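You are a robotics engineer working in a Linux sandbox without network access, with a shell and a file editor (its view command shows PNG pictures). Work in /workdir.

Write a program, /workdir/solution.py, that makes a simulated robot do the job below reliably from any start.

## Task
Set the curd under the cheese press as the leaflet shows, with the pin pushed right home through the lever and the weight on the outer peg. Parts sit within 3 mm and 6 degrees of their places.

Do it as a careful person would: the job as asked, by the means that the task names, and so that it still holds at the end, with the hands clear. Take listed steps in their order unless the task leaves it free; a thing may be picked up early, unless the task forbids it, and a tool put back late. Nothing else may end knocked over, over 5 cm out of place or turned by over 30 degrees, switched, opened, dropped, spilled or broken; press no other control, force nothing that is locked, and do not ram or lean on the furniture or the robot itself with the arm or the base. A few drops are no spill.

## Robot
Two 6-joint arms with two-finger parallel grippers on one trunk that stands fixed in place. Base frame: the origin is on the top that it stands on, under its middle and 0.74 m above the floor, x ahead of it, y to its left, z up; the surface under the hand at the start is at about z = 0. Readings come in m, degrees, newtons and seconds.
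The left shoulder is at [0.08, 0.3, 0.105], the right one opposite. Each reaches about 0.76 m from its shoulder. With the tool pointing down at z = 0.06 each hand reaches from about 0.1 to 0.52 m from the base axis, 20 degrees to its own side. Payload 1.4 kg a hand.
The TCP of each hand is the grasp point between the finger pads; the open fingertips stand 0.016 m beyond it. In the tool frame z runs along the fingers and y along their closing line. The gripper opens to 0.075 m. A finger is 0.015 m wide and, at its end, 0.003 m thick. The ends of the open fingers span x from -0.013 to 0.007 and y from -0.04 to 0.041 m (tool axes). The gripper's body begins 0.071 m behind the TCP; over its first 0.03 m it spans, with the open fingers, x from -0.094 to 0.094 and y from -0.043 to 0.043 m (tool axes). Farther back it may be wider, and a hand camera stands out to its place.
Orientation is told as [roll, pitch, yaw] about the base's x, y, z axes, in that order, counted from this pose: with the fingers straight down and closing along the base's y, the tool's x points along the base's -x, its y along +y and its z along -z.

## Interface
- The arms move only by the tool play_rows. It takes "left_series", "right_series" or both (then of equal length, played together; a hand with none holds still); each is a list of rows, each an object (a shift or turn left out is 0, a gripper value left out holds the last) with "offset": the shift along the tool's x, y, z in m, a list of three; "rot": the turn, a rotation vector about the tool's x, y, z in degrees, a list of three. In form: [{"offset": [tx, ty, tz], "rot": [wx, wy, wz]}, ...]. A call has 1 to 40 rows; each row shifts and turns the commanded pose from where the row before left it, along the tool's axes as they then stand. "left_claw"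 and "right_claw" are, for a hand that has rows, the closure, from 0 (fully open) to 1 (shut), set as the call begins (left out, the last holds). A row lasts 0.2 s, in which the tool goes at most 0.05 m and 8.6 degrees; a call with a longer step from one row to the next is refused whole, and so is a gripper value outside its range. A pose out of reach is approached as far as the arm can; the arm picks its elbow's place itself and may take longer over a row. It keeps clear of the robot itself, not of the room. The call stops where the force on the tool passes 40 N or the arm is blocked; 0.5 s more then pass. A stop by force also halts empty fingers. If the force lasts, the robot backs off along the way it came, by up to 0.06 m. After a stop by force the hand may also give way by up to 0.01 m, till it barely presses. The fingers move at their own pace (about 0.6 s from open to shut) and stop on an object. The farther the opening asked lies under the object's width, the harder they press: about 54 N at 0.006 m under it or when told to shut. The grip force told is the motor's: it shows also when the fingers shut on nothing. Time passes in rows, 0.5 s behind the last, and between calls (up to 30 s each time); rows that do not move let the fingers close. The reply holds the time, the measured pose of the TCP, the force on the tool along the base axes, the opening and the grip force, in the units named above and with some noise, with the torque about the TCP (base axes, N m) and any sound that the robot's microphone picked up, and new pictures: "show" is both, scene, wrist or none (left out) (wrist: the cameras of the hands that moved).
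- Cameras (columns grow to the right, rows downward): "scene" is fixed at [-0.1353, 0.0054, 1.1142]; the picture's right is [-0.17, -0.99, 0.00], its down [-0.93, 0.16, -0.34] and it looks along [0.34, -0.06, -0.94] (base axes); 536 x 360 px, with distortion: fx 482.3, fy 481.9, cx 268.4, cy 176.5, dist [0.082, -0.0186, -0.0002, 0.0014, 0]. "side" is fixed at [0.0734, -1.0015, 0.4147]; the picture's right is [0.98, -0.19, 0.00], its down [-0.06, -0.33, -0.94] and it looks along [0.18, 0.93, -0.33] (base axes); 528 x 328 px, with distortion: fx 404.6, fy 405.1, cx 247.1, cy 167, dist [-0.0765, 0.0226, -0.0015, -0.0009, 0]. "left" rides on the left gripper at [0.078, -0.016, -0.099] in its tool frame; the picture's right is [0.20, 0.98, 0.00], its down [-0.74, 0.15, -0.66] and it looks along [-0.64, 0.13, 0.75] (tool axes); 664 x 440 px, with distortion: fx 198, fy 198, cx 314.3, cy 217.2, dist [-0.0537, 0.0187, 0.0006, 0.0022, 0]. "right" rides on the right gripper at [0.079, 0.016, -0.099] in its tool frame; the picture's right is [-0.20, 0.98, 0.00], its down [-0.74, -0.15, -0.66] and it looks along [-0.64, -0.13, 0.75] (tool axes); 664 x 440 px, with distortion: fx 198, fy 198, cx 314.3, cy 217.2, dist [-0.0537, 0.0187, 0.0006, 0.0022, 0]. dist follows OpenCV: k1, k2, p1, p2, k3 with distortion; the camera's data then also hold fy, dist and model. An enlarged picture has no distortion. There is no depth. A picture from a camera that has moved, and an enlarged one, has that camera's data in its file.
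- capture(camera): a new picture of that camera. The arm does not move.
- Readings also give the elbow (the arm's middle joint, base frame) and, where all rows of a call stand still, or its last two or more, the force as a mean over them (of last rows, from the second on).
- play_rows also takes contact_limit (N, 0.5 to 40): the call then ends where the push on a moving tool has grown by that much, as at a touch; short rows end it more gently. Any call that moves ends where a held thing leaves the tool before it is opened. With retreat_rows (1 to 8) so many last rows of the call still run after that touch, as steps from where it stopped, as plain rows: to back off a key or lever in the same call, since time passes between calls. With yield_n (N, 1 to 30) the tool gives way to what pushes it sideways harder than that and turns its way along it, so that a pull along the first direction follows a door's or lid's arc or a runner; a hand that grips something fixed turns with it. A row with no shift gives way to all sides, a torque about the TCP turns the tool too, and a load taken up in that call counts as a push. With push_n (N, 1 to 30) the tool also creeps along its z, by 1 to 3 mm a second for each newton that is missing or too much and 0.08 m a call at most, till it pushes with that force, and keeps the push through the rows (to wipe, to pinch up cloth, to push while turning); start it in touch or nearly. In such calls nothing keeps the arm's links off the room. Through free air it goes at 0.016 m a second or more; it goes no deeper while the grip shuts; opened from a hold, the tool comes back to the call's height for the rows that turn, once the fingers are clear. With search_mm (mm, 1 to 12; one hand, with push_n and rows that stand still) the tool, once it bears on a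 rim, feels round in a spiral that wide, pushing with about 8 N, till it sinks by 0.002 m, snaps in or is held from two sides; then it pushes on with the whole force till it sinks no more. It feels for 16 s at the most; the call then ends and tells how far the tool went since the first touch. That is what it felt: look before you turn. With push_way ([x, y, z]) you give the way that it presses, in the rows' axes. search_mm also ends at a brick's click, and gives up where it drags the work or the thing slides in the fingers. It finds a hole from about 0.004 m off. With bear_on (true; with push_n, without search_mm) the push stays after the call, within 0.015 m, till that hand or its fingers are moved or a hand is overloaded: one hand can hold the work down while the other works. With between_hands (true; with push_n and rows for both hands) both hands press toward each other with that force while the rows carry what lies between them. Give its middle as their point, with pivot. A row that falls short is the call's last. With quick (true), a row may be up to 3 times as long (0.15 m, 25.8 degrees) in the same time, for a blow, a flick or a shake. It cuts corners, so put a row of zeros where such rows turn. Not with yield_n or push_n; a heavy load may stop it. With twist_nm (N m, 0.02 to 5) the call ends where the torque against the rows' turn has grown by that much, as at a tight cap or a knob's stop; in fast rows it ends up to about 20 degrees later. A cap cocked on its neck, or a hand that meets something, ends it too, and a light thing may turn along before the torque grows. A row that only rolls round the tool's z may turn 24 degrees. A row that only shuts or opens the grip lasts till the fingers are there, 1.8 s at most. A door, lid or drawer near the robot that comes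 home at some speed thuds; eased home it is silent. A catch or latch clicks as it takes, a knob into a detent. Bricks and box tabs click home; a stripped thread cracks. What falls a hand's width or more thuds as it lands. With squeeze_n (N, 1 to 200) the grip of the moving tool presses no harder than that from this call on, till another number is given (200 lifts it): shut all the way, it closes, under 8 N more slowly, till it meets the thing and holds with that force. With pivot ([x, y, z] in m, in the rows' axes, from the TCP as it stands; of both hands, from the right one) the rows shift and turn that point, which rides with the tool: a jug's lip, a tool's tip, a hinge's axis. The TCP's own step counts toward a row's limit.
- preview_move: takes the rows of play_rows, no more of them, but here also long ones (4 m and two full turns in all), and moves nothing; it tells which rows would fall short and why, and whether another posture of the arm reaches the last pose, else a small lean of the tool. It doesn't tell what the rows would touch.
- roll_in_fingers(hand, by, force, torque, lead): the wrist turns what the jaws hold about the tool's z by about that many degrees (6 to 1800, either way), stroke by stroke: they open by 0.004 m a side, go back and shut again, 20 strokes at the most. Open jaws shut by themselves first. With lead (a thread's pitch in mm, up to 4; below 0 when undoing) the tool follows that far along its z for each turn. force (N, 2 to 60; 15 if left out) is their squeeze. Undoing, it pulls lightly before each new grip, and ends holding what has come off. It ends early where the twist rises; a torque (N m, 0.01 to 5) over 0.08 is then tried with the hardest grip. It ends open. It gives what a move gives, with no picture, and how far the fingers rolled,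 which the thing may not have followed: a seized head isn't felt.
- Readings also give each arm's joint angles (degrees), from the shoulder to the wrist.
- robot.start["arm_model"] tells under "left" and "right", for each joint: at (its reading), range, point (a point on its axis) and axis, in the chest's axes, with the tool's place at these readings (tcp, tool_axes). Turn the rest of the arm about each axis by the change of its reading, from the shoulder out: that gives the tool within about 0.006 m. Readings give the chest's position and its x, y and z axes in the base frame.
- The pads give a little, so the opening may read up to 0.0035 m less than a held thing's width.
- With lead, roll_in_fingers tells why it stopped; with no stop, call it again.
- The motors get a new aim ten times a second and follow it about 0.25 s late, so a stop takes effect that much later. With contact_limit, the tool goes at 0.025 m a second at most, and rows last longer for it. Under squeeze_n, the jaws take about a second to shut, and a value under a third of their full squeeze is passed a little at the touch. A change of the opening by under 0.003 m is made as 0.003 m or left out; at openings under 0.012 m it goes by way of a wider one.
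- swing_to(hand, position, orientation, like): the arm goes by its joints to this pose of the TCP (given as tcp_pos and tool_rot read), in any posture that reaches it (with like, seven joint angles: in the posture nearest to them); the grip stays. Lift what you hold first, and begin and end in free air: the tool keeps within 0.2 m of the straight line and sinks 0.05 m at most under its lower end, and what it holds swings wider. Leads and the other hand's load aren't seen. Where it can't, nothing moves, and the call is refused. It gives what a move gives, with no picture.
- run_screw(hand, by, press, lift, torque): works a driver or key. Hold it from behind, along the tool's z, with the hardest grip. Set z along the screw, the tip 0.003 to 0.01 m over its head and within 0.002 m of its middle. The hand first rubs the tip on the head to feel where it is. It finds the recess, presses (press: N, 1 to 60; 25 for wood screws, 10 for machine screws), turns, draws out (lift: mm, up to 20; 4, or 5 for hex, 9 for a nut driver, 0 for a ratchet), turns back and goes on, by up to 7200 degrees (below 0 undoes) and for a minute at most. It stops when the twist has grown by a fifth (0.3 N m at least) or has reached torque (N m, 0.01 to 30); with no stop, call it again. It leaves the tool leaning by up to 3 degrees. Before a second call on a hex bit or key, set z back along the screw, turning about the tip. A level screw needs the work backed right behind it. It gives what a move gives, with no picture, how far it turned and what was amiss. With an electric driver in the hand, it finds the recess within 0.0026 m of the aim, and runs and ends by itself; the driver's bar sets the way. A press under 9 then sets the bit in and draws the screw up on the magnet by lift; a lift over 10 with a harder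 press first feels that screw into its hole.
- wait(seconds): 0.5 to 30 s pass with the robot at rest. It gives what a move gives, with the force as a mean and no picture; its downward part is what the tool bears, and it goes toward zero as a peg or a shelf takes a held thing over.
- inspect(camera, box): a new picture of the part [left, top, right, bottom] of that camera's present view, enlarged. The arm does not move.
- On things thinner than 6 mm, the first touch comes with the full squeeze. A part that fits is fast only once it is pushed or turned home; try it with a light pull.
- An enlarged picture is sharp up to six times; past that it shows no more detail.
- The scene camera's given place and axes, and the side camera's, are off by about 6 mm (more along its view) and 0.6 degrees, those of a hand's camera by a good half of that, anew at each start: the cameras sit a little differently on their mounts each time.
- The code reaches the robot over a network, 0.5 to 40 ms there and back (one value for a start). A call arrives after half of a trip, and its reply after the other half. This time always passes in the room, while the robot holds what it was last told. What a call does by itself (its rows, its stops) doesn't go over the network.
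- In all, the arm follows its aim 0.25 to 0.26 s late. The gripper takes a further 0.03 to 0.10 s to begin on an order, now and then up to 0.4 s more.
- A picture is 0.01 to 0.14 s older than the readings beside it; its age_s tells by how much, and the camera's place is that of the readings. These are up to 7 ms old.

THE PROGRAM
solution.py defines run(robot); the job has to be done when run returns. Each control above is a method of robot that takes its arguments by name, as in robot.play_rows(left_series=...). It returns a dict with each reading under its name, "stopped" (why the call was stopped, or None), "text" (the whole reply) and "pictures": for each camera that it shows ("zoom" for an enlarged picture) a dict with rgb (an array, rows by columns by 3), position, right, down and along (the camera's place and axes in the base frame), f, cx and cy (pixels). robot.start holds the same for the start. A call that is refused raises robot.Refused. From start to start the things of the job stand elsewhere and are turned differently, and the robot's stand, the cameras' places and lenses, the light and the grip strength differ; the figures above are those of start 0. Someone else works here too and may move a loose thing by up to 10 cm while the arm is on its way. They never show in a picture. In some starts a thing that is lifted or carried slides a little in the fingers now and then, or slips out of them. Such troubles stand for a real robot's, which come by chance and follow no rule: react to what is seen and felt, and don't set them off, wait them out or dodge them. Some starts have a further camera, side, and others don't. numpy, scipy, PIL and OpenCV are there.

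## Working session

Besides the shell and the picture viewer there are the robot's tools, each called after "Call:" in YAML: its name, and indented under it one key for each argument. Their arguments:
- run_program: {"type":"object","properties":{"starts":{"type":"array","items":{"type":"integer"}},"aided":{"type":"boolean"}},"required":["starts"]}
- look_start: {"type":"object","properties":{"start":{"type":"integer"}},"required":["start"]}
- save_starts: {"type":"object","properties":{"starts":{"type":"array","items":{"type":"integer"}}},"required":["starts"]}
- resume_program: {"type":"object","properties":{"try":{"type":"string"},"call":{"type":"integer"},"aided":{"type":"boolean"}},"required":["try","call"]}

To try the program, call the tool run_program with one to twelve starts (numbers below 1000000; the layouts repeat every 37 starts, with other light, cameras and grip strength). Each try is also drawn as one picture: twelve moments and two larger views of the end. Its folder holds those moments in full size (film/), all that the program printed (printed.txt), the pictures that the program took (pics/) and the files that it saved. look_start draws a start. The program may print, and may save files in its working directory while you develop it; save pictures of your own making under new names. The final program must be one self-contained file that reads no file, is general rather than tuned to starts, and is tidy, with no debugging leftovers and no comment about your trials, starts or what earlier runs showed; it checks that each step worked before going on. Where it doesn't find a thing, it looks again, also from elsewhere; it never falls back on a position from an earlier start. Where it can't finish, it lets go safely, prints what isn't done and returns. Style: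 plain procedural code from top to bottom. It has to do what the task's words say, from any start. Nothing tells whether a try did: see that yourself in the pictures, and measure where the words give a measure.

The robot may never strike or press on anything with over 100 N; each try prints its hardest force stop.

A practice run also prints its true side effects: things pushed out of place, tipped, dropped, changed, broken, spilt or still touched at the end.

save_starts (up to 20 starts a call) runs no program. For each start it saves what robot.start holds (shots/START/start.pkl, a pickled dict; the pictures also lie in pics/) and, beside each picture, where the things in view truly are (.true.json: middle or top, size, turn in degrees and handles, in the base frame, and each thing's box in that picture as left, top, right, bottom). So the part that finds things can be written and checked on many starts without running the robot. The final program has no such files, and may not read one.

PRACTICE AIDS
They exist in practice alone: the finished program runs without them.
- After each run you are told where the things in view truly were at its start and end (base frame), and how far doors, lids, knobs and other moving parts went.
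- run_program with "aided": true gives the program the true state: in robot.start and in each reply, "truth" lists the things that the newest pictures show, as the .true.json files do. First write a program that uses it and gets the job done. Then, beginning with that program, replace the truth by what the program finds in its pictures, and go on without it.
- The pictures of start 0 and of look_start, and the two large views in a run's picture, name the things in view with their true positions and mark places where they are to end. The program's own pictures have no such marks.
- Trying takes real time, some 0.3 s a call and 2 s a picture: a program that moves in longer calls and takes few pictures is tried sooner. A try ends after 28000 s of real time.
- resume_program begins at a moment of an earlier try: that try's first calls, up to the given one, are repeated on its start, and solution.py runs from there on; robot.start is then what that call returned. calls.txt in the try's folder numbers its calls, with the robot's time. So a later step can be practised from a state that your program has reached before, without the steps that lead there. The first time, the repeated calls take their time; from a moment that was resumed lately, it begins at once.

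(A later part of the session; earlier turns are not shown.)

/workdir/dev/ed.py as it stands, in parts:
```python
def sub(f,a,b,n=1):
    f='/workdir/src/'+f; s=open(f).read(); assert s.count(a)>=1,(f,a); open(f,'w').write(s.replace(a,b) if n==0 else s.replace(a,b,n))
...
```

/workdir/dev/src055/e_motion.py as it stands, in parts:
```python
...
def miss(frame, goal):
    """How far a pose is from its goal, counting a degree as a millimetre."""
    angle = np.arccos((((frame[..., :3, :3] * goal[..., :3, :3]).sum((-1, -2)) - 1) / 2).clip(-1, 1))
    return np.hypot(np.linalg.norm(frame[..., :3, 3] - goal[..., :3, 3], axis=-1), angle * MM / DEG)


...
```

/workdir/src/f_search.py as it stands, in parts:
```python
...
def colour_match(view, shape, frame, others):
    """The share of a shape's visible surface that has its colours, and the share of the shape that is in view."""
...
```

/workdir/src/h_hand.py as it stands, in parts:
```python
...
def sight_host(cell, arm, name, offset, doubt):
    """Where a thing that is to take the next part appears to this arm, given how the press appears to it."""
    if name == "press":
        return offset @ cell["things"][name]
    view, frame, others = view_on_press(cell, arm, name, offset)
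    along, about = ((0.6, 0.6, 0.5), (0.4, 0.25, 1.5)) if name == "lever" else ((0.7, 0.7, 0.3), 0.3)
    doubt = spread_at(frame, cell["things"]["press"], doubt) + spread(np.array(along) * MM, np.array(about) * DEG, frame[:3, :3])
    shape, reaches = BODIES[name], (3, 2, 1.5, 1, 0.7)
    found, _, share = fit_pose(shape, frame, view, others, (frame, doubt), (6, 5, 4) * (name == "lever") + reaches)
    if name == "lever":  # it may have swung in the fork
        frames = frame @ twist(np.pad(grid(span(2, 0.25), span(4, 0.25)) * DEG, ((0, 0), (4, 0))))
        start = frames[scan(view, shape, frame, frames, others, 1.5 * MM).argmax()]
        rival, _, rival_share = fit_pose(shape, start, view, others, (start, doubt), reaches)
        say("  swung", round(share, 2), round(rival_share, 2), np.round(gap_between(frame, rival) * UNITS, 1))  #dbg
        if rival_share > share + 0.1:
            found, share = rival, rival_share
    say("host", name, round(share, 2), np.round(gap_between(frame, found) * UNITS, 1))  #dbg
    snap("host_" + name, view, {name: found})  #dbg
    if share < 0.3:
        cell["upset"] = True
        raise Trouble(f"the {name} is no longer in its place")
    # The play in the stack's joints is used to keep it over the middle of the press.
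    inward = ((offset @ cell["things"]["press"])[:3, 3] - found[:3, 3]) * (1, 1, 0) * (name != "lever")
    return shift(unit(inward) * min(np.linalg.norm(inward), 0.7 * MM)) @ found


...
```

```bash
cd /workdir/dev; cat > t_tol2.py <<'E'
import re,glob,sys,numpy as np
N={'dish':'whey dish','mould':'cheese mould','curd':'cheese curd','follower':'wooden follower','rod':'push rod'}
for d in sorted(sum([glob.glob(f'/workdir/runs/{p}_start*') for p in sys.argv[1:]],[])):
    log=open(d+'/log.txt').read()
    def last(n,t=log):
        m=re.findall(r'TRUE %s \[(.*?)\]'%n,t); return np.array(eval(m[-1])) if m else None
    ring=np.array([round(last('whey dish')[0]/50)*50, round((last('whey dish')[1]-15)/50)*50+15])
    o={n:last(N[n])[:2]-ring for n in N}
    if max(np.linalg.norm(x) for x in o.values())>2.1:
        print(d[-12:],{n:x.tolist() for n,x in o.items()})
        for n in N:
            if np.linalg.norm(o[n])>2.1:
                seq=[(m.group(2) if m.group(2) else str((np.array(eval(m.group(1)))-(*ring,0)).tolist())) for m in re.finditer(r'TRUE %s \[(.*?)\]|===== (\w+)'%N[n],log) if m.group(2) or np.linalg.norm(np.array(eval(m.group(1)))[:2]-ring)<6]
                s=' '.join(seq); print('     ',n,s[s.index(n):][-230:].replace(', ',','))
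E
python t_tol2.py 050 051 052 055 060; grep -n '"dish":\|"mould":\|"curd":\|"follower":' -A3 ../src/b_shapes.py | cut -c1-170; sed -n '/^PARTS/,/^}/p' ../src/i_plan.py
```

```text
050_start151 {'dish': [-1, 0], 'mould': [0, 1], 'curd': [2, 2], 'follower': [1, 1], 'rod': [1, 1]}
      curd curd [0,-1,151] [1,0,129] [2,0,120] [2,0,121] [1,1,120] [2,1,123] [1,1,88] [2,1,88] [2,2,48] follower rod lever pin weight
050_start160 {'dish': [-1, 1], 'mould': [-1, 1], 'curd': [1, 2], 'follower': [-1, 0], 'rod': [-1, 0]}
      curd curd [0,4,154] [-1,2,128] [-1,1,127] [0,3,120] [1,1,121] [2,2,122] [3,3,122] [1,1,120] [0,-1,90] [1,1,89] [1,2,89] [2,2,48] [1,2,48] follower [1,2,47] [1,2,48] rod lever lever pin weight
050_start163 {'dish': [0, 0], 'mould': [0, 0], 'curd': [2, 1], 'follower': [-1, 0], 'rod': [0, 0]}
      curd curd [1,0,153] [-1,1,129] [1,2,121] [1,1,122] [1,1,121] [0,1,86] [1,1,86] [2,1,48] follower [2,1,47] [2,1,48] rod lever lever pin weight
050_start166 {'dish': [-1, 0], 'mould': [0, 1], 'curd': [2, 1], 'follower': [-1, 0], 'rod': [-1, 0]}
      curd curd [-1,-3,145] [0,0,128] [1,1,122] [1,1,81] [2,1,48] follower follower rod lever lever lever pin weight weight
050_start169 {'dish': [1, 1], 'mould': [0, 1], 'curd': [1, 3], 'follower': [0, 0], 'rod': [0, 0]}
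      curd curd [4,2,153] [1,0,127] [1,2,121] [1,3,124] [1,2,122] [0,1,87] [1,3,48] follower rod lever lever pin weight
050_start175 {'dish': [-1, 0], 'mould': [0, 0], 'curd': [1, 2], 'follower': [0, 2], 'rod': [1, 2]}
      curd curd [1,-3,152] [0,1,130] [0,1,129] [2,-1,121] [3,-2,123] [1,0,120] [2,-1,122] [1,0,121] [1,0,85] [2,-1,86] [1,2,48] follower rod lever lever pin weight
      rod rod [-2,-2,169] [-1,2,143] [-1,2,142] [0,1,135] [1,1,134] [1,1,137] [0,1,137] [1,2,135] [0,2,117] [1,2,118] [1,1,117] [1,2,116] lever lever pin weight
050_start179 {'dish': [0, 1], 'mould': [0, 1], 'curd': [2, 1], 'follower': [-1, 1], 'rod': [-1, 0]}
      curd curd [1,2,153] [0,2,152] [-1,2,127] [2,3,121] [1,2,87] [2,1,48] follower follower rod lever lever pin weight
051_start149 {'dish': [0, 0], 'mould': [0, 1], 'curd': [2, 1], 'follower': [-1, 0], 'rod': [0, 0]}
      curd curd [-1,-1,149] [-1,-1,148] curd [0,2,154] [-1,-4,128] [1,0,126] [2,-1,122] [1,0,122] [1,-1,122] [0,-2,88] [1,-1,89] [0,-1,88] [2,1,90] [2,1,48] follower rod lever pin weight
051_start152 {'dish': [0, 0], 'mould': [1, 0], 'curd': [2, -1], 'follower': [1, 1], 'rod': [0, 1]}
      curd curd [3,3,151] [3,3,150] [-5,2,127] [-5,1,127] [-5,2,127] [-2,0,125] [-1,0,123] [-1,0,89] [3,-1,48] follower [2,-1,48] rod rod lever lever pin weight [3,-1,48] [2,-1,48]
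051_start161 {'dish': [1, 0], 'mould': [1, 0], 'curd': [2, -1], 'follower': [0, 1], 'rod': [0, 0]}
      curd  1,153] [0,1,128] [-1,2,128] [-1,2,129] [0,1,124] [-1,0,122] [-1,0,123] [0,1,121] [-1,0,122] [-1,-1,86] [2,-2,48] follower [1,-1,48] [1,-2,48] [1,-1,47] [1,-1,48] rod lever lever pin weight [2,-1,48]
051_start164 {'dish': [0, 1], 'mould': [-1, 1], 'curd': [-1, 3], 'follower': [-1, 1], 'rod': [-1, 1]}
      curd curd [-4,-2,154] [-2,0,129] [1,0,122] [0,1,122] [1,-1,124] [-1,-1,123] [-2,1,88] [-1,1,87] [0,0,87] [-1,4,48] follower [-1,3,48] rod lever lever lever pin weight
052_start186 {'dish': [-1, 0], 'mould': [-1, 1], 'curd': [-2, 2], 'follower': [0, 0], 'rod': [0, 0]}
      curd curd [-4,-1,149] [-2,3,130] [-2,2,131] [-1,1,121] [1,0,122] [1,0,123] [0,1,122] [0,1,81] [1,1,79] [-3,2,48] [-2,2,48] follower rod lever [-2,1,48] pin weight [-3,1,48] [-2,1,48] [-3,1,48] [-2,2,48]
052_start187 {'dish': [1, 1], 'mould': [1, 2], 'curd': [3, 2], 'follower': [2, 3], 'rod': [2, 2]}
      mould [2,2,59] [1,2,59] [2,2,59] [1,2,59] [2,2,59] [1,2,59] [2,2,59] [1,2,59] [2,2,59] [1,2,59] weight [2,2,59] [1,2,59] [2,2,59] [1,2,59] [2,2,59] [1,2,59] [2,2,59] [1,2,59] [2,2,59] [1,2,59] pin
      curd [3,2,48] [2,2,48] [3,2,48] [2,2,48] [3,2,48] weight [2,2,49] [2,2,48] [3,2,48] [2,2,49] [2,2,48] [3,2,48] [2,2,49] [2,2,48] [3,2,48] [2,2,49] [2,2,48] [3,2,48] [2,2,49] [2,2,48] [3,2,48] pin
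      follower eight [-1,3,90] [0,3,90] [1,3,90] [2,3,90] [0,3,90] [1,3,90] [2,3,90] [0,3,90] [1,3,90] [2,3,90] [0,2,90] [0,3,90] [1,3,90] [3,3,90] [2,3,90] [0,2,90] [0,3,90] [0,2,90] [1,3,90] [2,3,90] pin
      rod 2,116] [1,2,116] [2,2,116] [3,2,116] [-1,2,116] [0,2,116] [1,2,116] [2,2,116] [3,2,116] [2,2,116] [3,2,116] [-1,2,116] [1,2,116] [3,2,116] [-1,2,116] [0,2,116] [1,2,116] [3,2,116] [2,2,116] pin
052_start189 {'dish': [-1, 0], 'mould': [0, 1], 'curd': [-2, 1], 'follower': [-1, 1], 'rod': [-2, 1]}
      curd curd [-1,1,153] [-2,1,127] [-1,-1,122] [-1,-1,123] [0,-1,123] [-1,1,122] [0,0,124] [-1,1,91] [-1,0,88] [-2,1,48] follower [-2,1,47] [-2,1,48] rod lever pin weight
      rod rod [0,-1,166] [-1,-2,142] [0,-1,134] [1,1,135] [0,1,135] [-2,1,135] [-2,1,116] [-1,1,116] [-2,1,116] lever pin weight [-1,1,116] [-2,1,116]
/060_start57 {'dish': [0, 1], 'mould': [-1, 1], 'curd': [0, 1], 'follower': [-2, 2], 'rod': [-1, 2]}
      follower follower [-4,-1,147] [0,1,125] [0,1,116] [-1,1,115] [0,1,116] [0,2,118] [-1,2,92] [-1,1,90] rod [-3,1,90] [-2,2,90] lever lever lever pin weight [-1,2,90] [-2,2,90]
      rod rod [-1,0,165] [0,1,143] [0,2,137] [-2,1,134] [-2,2,134] [-3,1,116] [-2,2,116] [-1,2,116] [-2,2,116] lever lever lever pin weight [-1,2,116]
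/060_start59 {'dish': [0, 0], 'mould': [0, 0], 'curd': [2, 1], 'follower': [-1, 0], 'rod': [0, 0]}
      curd curd [-1,1,152] [0,1,130] [0,1,129] [0,0,129] [0,0,122] [0,0,121] [1,0,123] [1,1,122] [0,0,86] [1,1,86] [1,1,48] follower [2,1,48] rod lever lever lever pin weight [2,0,48] [2,1,48]
/060_start60 {'dish': [0, 0], 'mould': [-1, 1], 'curd': [-1, 2], 'follower': [-2, 1], 'rod': [-1, 0]}
      curd curd [-1,-2,151] [1,1,130] [0,3,122] [-1,2,120] [0,3,124] [-1,2,122] [-2,1,91] [-1,2,89] [-1,1,89] [-1,2,48] follower rod lever pin weight
      follower follower [2,0,146] [0,0,125] [1,1,115] [0,2,115] [-1,2,115] [-1,1,91] [-1,1,90] rod [-2,1,90] lever pin weight [-1,1,90] [-2,1,90]
203:    "dish": body([turned_edges([(0, 0), (49.8, 0), (49.8, 19.2), (49.8, 21.8), (47.4, 21.8), (47.4, 19.4), (47.4, 3.7), (34.7, 3.7),
204-                                (34.7, 9.7), (32.5, 9.7), (30.8, 8), (30.8, 3.7), (0, 3.7)], 60, skip=(6, 9), soft=(3, 4))],
205-                 [tube(47.4, 0, 0, 3.7, "grey"), tube(49.8, 47.4, 0, 21.8), tube(34.7, 30.8, 3.7, 8, "grey"),
206-                  tube(34.7, 32.5, 8, 9.7, "grey")]),
207:    "mould": body([turned_edges([(27, 0), (30.1, 0), (30.1, 70), (28.6, 70), (27, 68.5), (27, 0), (30.1, 0)])],
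208-                  [tube(30.1, 27, 0, 68.5, "grey"), tube(30.1, 28.6, 68.5, 70)]),
209:    "curd": body([turned_edges([(0, 0), (22.9, 0), (25.2, 3.2), (25.2, 44.8), (22.9, 48), (0, 48)], soft=(2, 3))],
210-                 [tube(25.2, 0, 3.2, 44.8, "cream"), tube(22.9, 0, 0, 48, "cream")]),
211:    "follower": body([turned_edges([(0, 0), (24.5, 0), (26, 1.5), (26, 11), (25.2, 12.2), (12, 12.2), (12, 36),
212-                                    (8.1, 36), (6.6, 34.5), (6.6, 20)])],
213-                     [tube(26, 0, 1.5, 11, "wood"), tube(24.5, 0, 0, 12.2, "wood"), tube(12, 8.1, 12, 36, "wood"),
214-                      tube(8.5, 6.6, 12, 34.5)]),
PARTS = {
    "dish": part("press", shift(20 * MM * Z), 6, 30, 0.1, hold(0, 3.5, (0, 48.7, 15), 7), hold(0, 3.5, (0, -48.7, 15), 7)),
    "mould": part("dish", shift(3.7 * MM * Z), 19, 25, 0.1, hold(0, 60, (0, 0, 52), 12), hold(-0.15, 60, (0, 0, 59), 7),
                  hold(-1, 3.5, (0, 28.5, 61), 8), hold(-1, 3.5, (0, -28.5, 61), 8)),
    "curd": part("mould", np.eye(4), 70, 4, 0.1, hold(0, 50.4, (0, 0, 41), 6), hold(-2, 48, (0, 0, 24), 4, BY_ENDS)),
    "follower": part("mould", shift(48 * MM * Z), 22, 30, 0.03, hold(0, 24, (0, 0, 29), 7), hold(-0.1, 24, (0, 0, 31), 4),
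                     hold(-1.5, 52, (0, 0, 7), 4)),
    "rod": part("follower", shift(22 * MM * Z), 14, 30, 0.08, hold(0, 24, (0, 0, 41), 8), hold(-0.1, 24, (0, 0, 41), 5),
                hold(-0.7, 18, (0, 0, 24), 5), hold(-2, 44, (0, 0, 22), 5, BY_ENDS)),
    "lever": part("press", shift(HINGE), 30, 50, 0.1,
                  *[hold(worth, 14, (x, 0, 0), 7, EITHER_WAY) for x, worth in ((60, -0.45), (80, -0.2), (100, 0), (120, -0.8))],
                  *[hold(-0.5, 22, (x, 0, 0), 3.5, BY_ENDS @ EITHER_WAY) for x in (45, 65, 120, 132)],
                  *[hold(-2.5, 25.5, (x, 0, 0), depth, turn(0, slant * DEG) @ EITHER_WAY)
                    for x in (65, 120) for slant, depth in ((56, 4.5), (68, 7), (112, 7), (124, 4.5))],
                  *[hold(worth, 8, (x, 0, z), depth, turn(2, 90 * DEG) @ EITHER_WAY)
                    for x, z, depth, worth in ((160, 23, 5, -0.7), (160, 25, 4, -1.4), (210, 23, 5, -2.2), (210, 25, 4, -3))]),
    "pin": part("press", shift(HINGE - 20.7 * MM * Y) @ turn(0, -np.pi / 2), 47, 60, 0.03, hold(0, 20, (0, 0, -12), 7),
                hold(-0.1, 20, (0, 0, -12), 4), hold(-0.7, 8, (0, 0, 12), 4), hold(-2, 67, (0, 0, 13.6), 6, BY_ENDS)),
    "weight": part("lever", shift((PEGS[1], 0, 14 * MM)), 16, 60, 0.5, hold(0, 45, (0, 0, 26), 14), hold(-0.2, 45, (0, 0, 30), 9),
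                   hold(-2, 45, (0, 0, 22.5), 12, BY_ENDS)),
}
```

```bash
cd /workdir/dev; python - <<'E'
from ed import *
sub('h_hand.py','''    if share < 0.3:
        cell["upset"]''','''    if share < 0.3 and colour_match(view, shape, found, others)[1] > 0.2:
        cell["upset"]''')
E
sed -n '/^def rate_routes/,$p' ../src/i_plan.py | grep -v '#dbg$'; export OMP_NUM_THREADS=1 OPENBLAS_NUM_THREADS=1; python sn.py 94 3 500 077_ 078_ 081_ 083_ 084_ 088_; ./lg.sh 94 "===== lever" 2000 ripening | grep -v '^settle\|leaning\|^survey\|ripening' | grep -A50 "TROUBLE the lever" | cut -c1-135
```

```text
def rate_routes(cell, arm, name, routes, able, gaps):
    """How comfortable it is for the arm to pass through each route of tool poses (grips x spins); -inf if it cannot."""
    scores = np.full(able.shape, -np.inf)
    q = joints_for(arm, routes[able])
    room = joint_room(arm, q).min(-1)
    reached = room > -5 * DEG
    able[able] = reached
    if able.any():
        q, room, tools = q[reached], room[reached], routes[able][:, 0]
        other = cell["arms"][HANDS[arm["hand"] == "left"]]
        solids = TRUNK + cell["walls"] + arm_solids(dict(other, q=LEANING_BACK[-1])) + thing_solids(cell, [name])
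        frames = true_frames(arm, q.reshape(-1, 6))
        pairs = finger_pair(np.repeat(gaps[able.nonzero()[0]], q.shape[1]))
        own = np.minimum(own_clearance(frames, pairs), own_clearance(frames, PALM_BALLS)) + 8 * MM
        rest = np.min([link_clearance(frames, solids), ball_clearance(frames[-1], PALM_BALLS, solids), own], axis=0)
        fingers, rest = [values.reshape(len(q), -1).min(1) for values in (ball_clearance(frames[-1], pairs, solids, 0.01), rest)]
        ease = np.minimum(room / (15 * DEG), 1) + np.minimum(fingers / (5 * MM), 1) + np.minimum(rest / 0.025, 1)
        strain = abs(q[:, 0, 4:] * (0.15, 0.08)).sum(1) + 0.3 * abs(np.arccos(-tools[:, 2, 2].clip(-1, 1)) - 20 * DEG)
        strain += 3 * (np.linalg.norm(tools[:, :3, 3] - SHOULDER[arm["hand"]], axis=1) - 0.42).clip(0)
        for shunned, reach, cost in arm["shunned"]:
            strain += np.where(miss(tools, shunned) < reach, cost, 0)
        tight = (room < 4 * DEG) | (fingers < 0.8 * MM) | (rest < 7 * MM)
        scores[able] = np.where((fingers > -1.5 * MM) & (rest > 2 * MM), ease - strain - 2 * tight + 25 * room.clip(None, 0), -np.inf)
    return scores


def on_table_ratings(cell, arm, name, frame, grips, widths):
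    """Ratings for taking a part from this pose or setting it down there, and the routes from there outward."""
    tools = frame @ SPINS[name] @ grips[:, None]
    routes = np.stack([tools, shift(0.04 * Z) @ tools, tools @ shift(-0.02 * Z), tools @ shift(-0.06 * Z)], 2)
    if name == "lever" and on_side(frame):
        routes[by_peg(name, widths), 0, 1] = stood_up(frame) @ grips[by_peg(name, widths)]
    slant = abs(tools[..., 2, 1])
    return rate_routes(cell, arm, name, routes, (tools[..., 2, 2] < -0.2) & (slant < 0.55), opening(widths)) - 1.5 * slant, routes


def bearing(name, spot, widths):
    """Zero for the grips that can carry a part to a spot, else -inf."""
    return np.where(by_peg(name, widths) & (spot is not None and on_side(spot)), -np.inf, 0)


def held_back(name, grips):
    """How far above its seat the curd is let go, as the fingers do not fit into the mould."""
    if name != "curd":
        return np.zeros(len(grips))
    return PARTS[name]["entry"] + 4 * MM - carry(grips, FINGER_BALLS[:, :3])[..., 2].min(1)


def seat_ratings(cell, arm, name, grips, widths):
    """Ratings for putting a part into its seat, and the routes from there outward."""
    seat, entry, short = seat_of(cell, name), PARTS[name]["entry"], held_back(name, grips)
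    rocks, retreat = (ROCKS, 0.02) if name == "lever" else (np.zeros(1), 0.045)
    lowest = shift(short[:, None, None] * Z) @ backed_out(name, seat, 3 * MM * (name == "pin")) @ grips[:, None]
    hover = backed_out(name, seat, entry + HOVER) @ grips[:, None]
    routes = np.stack([lowest, lowest @ shift(-retreat / 2 * Z), lowest @ shift(-retreat * Z),
                       shift(0.022 * np.outer(1 - rocks, Z)) @ hover, hover], 2)
    able = (lowest[..., 2, 2] < 0.3) & ((short < 0.75 * entry) & ~by_peg(name, widths) & ~by_corners(name, widths))[:, None]
    ratings = rate_routes(cell, arm, name, routes, able, opening(widths)) - 0.8 * rocks
    if name == "pin":  # seen end on, the camera cannot tell how it points
        ratings -= 6 * (abs(unit(carry(grips, [MOUNT[arm["hand"]][:3, 3]]))[..., 2]) - 0.75).clip(0)
    return ratings, routes


def usable_holds(name):
    """The grips in which only the fingers' pads meet the part, with their widths and merits."""
    grips, widths, merits = PARTS[name]["holds"]
    solids, lifted = placed(BODIES[name]["solids"], shift(Z)), shift(Z) @ grips
    free = np.min([ball_clearance(lifted @ shift(-back * Z), balls, solids)
                   for back in (0, 0.02) for balls in (PALM_BALLS, finger_pair(opening(widths)))], axis=0) > 1.5 * MM
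    near_lens = 0.06 - ball_clearance(lifted, PALM_BALLS[-2:] * (1, 1, 1, 0), solids)
    return grips[free], widths[free], (merits - 25 * near_lens)[free]


def best_agreed(cell, arm, ratings, routes):
    """The index of the best-rated route to which the robot agrees, or None. It becomes the arm's aim."""
    ratings = ratings.copy()
    stand_up(cell, arm)
    for _ in range(40):
        best = np.unravel_index(ratings.argmax(), ratings.shape)
        if ratings[best] == -np.inf:
            break
        arm["aim"] = routes[best][0]
        if robot_agrees(cell, arm, routes[best][0]) and robot_agrees(cell, arm, routes[best][-1]):
            return best
        arm["shunned"].append((arm["aim"], 16 * MM, np.inf))
        ratings[miss(routes[:, :, 0], arm["aim"]) < 16 * MM] = -np.inf
    return None


def plan_take(cell, arm, name, spot, looks):
    """The best route for taking a part in order to put it into its seat, or down at a spot, and the part's width there.

    With each look at the part, it keeps more to the route that it has.
    """
    grips, widths, merits = usable_holds(name)
    taking, routes = on_table_ratings(cell, arm, name, cell["things"][name], grips, widths)
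    putting, _ = seat_ratings(cell, arm, name, grips, widths) if spot is None else on_table_ratings(cell, arm, name, spot, grips, widths)
    ratings = taking + (putting.max(1) + merits + bearing(name, spot, widths))[:, None]
    if looks:
        ratings -= np.minimum(30 * looks * miss(routes[:, :, 0], arm["aim"]), 0.7) + 0.3 * (widths != arm["width"])[:, None]
    best = best_agreed(cell, arm, ratings, routes)
    if best is None:
        raise Trouble(f"the {name} cannot be taken as planned")
    return routes[best], widths[best[0]]


def free_spots(cell, name, lies, near):
    """Poses on the table in which a part would lie well clear of everything, roughly in order of their distance from a point."""
    places = cell["dice"].uniform((0.1, -0.45, 0), (0.5, 0.45, 0), (900, 3))
    places = places[np.argsort(np.linalg.norm(places - near, axis=1) + cell["dice"].uniform(0, 0.25, len(places)))]
    frames = shift(places) @ np.array(lies)[cell["dice"].integers(len(lies), size=len(places))]
    skin = carry(frames, BODIES[name]["skin"][::3])
    solids = TRUNK + BASES + cell["walls"] + thing_solids(cell, [name])
    return frames[np.min([distance_to(solid, skin).min(1) for solid in solids], axis=0) > 0.025]


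def steady_lies(name):
    return USUAL_LIES[name] if name == "pin" else lying(name, spins=ANY_WAY if name == "lever" else [0])


def side_lies(name, frame):
    """Lies on its side, for a part that is not the right way up."""
    over = turn(0, np.sign(frame[2, 1]) * 85 * DEG) if name == "lever" else turn(1, (83 if name == "rod" else 90) * DEG)
    return lying(name, over, spins=ANY_WAY) if on_side(frame) else []


def choose_move(cell, name, later):
    """The arm that is to take a part, and a spot to set it down at if it is better taken from there to its seat.

    Later is the cell as it will be at the part's turn.
    """
    grips, widths, merits = usable_holds(name)
    arms, frame = ready_arms(cell), cell["things"][name]

    def taking(state, at):
        return np.array([on_table_ratings(state, arm, name, at, grips, widths)[0].max(1) for arm in arms])

    seating = np.array([seat_ratings(later, arm, name, grips, widths)[0].max(1) for arm in arms]) + merits
    now = taking(cell, frame)
    direct = ((now if later is cell else taking(later, frame)) + seating).max(1)
    best = direct.max() + 1.5 + cell["relays"], arms[(direct - [0.3 * parked(arm) for arm in arms]).argmax()], None
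    between = 0.22 * X + np.mean([SHOULDER[arms[ratings.max(1).argmax()]["hand"]] for ratings in (now, seating)], axis=0) * (1, 1, 0)
    righting = seating
    for lies, count, cost in ((steady_lies(name), 90, 0), (side_lies(name, frame), 40, 2)):
        if lies and best[0] < 5 - cost and now.max() > -np.inf:
            onward = righting
            for tried, spot in enumerate(free_spots(later, name, lies, between)[:count]):
                there = taking(later, spot)
                first, second = (now + there + merits + bearing(name, spot, widths)).max(1), (there + onward).max()
                righting = np.maximum(righting, np.minimum(there + merits - 2, second))
                rating = min(first.max() + 0.5, max(second, -5 - 10 * np.linalg.norm(spot[:3, 3] - between))) - cost
                if rating > best[0]:
                    best = rating, arms[first.argmax()], spot
                if best[0] > 5.5 - 0.04 * tried:
                    break
    return (None, None) if best[0] == -np.inf else best[1:]


TROUBLE the lever is never where it is expected 
===== lever
choose pin [4.78 5.15] 7.65 right None
choose weight [-inf 5.85] 8.35 right None
choose lever [ -inf -3.84] 3.85 right [417. -38. 11. 0. 0. -80.]
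look lever 0.65 [ 1.4 1.3 3.4 -0. 1.1 -0.8] [ 507.8 -511.3 34. ] v087
plan right 3.37 114 [-23. 49. 56. 61. 18. 48.] vetoes 0
look lever 0.66 [ -1.7 -6.1 -11.8 -2.8 1.2 0.8] [ 507.9 -516.3 26.5] v088
plan right 2.72 114 [-23. 49. 57. 60. 21. 47.] vetoes 0
look lever 0.7 [-0. 4.8 11.2 3.2 -1.6 -0.4] [ 506.8 -512.5 33. ] v089
plan right 2.88 114 [-23. 48. 57. 60. 17. 47.] vetoes 0
feel [ 1.9 1.7 -0.6 -0.1 -0.3 0.3] [1. 0.7 1.7]
feel [-2.2 1.2 0.1 -0.1 -0.1 0.2] [-10.7 4.3 -1.5]
closed lever 0.0135 [-2.1 0.9 0.1 0.1 -0.1 0.2]
TRUE press lever [505, -504, 71] 0 v090
grip lever 0.76 0.76 [-0. 0. 0.1 -0.1 0.2 -0.2] 0.0135
plan right 3.77 2 [ 25. 35. 81. 69. 21. 107.] vetoes 0
TRUE press lever [435, -137, 56] 0 v091
grip lever 0.76 0.76 [-0.2 0. -0.2 -0. 0.1 0.1] 0.0135
TRUE press lever [434, -140, 38] 0
TRUE press lever [435, -139, 33] 0
TRUE press lever [436, -139, 22] 1
feel [-1.2 -0.9 -1. 0.2 0.1 -0.1] [1.1 0.6 1.3]
TRUE press lever [436, -139, 21] 0
===== lever
choose pin [4.78 5.15] 8.65 right None
choose weight [-inf 5.85] 9.35 right None
choose lever [3.29 4.28] 7.78 right None
look lever 0.84 [ 1.3 2.1 -2.6 -0.8 0.2 -0.6] [ 436.8 -140.7 18.8] v092
plan right 4.01 87 [ 12. 33. 91. 56. -17. 93.] vetoes 0
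look lever 0.76 [-1.3 0.3 -0.7 -0. -0.4 0.6] [ 436.6 -140.2 18.3] v093
plan right 3.89 87 [ 12. 33. 91. 55. -17. 93.] vetoes 0
look lever 0.65 [-1.2 0.7 -0.2 0.3 -0. 0.4] [ 436. -139.4 17.6] v094
plan right 3.7 87 [ 12. 33. 92. 55. -17. 92.] vetoes 0
feel [ 0.5 0.7 -1. 0.2 -0.3 -0.2] [-6.2 -1.3 0.9]
closed lever 0.0137 [ 0.2 0.7 -0.8 0.1 -0.1 -0.1]
TRUE press lever [437, -138, 57] 0 v095 v096
grip lever 0.6 0.52 [-0.4 -0.3 -0.9 -0.4 0.3 0.3] 0.0137
plan right 1.57 0 [ 3. -6. 108. 78. -18. 94.] vetoes 0
TRUE press lever [300, -211, 171] 19 v097 v098
grip lever 0.57 0.52 [-0.2 0.4 -0. 0.1 -0.9 -0.2] 0.0135
TRUE press lever [300, -208, 166] 21 v099 v100 v101
grip lever 0.6 0.57 [ 0.2 -0.1 0.5 -0.1 -0.4 -0.1] 0.0135
TRUE press lever [301, -212, 164] 18
TRUE press lever [302, -214, 166] 17
TRUE press lever [301, -214, 166] 17
TRUE press lever [300, -213, 166] 17
TRUE press lever [299, -213, 165] 17
TRUE press lever [299, -213, 164] 13
TRUE press lever [301, -211, 164] 13
TRUE press lever [299, -211, 162] 12
```

View /workdir/pics/a.png

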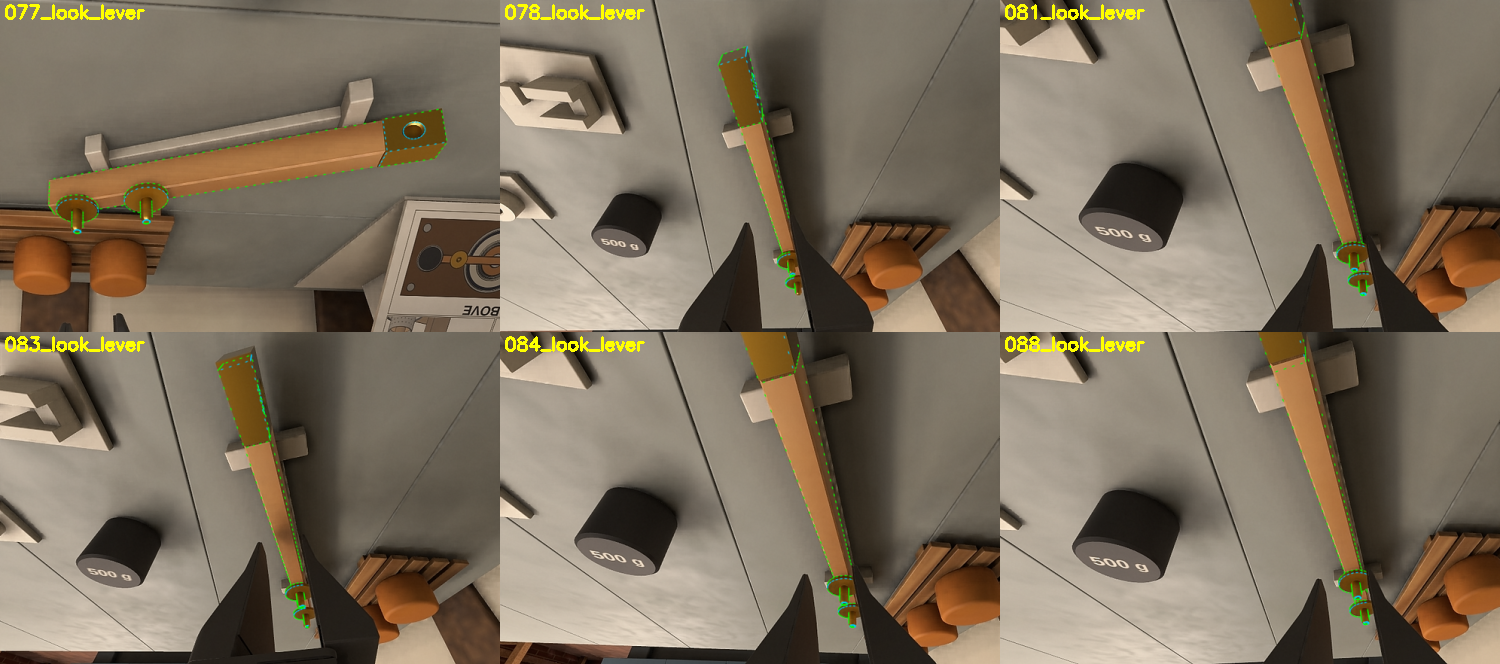

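```bash
cd /workdir/dev; python - <<'E'
from ed import *
sub('i_plan.py','''        ratings -= np.minimum(30 * looks * miss(routes[:, :, 0], arm["aim"]), 0.7) + 0.3 * (widths != arm["width"])[:, None]''',
'''        ratings -= np.minimum(30 * looks * miss(routes[:, :, 0], arm["aim"]), 0.4 + 0.3 * looks) + 0.3 * (widths != arm["width"])[:, None]''')
E
cd ..; dev/go.sh ''
```

```text
(no output)
```

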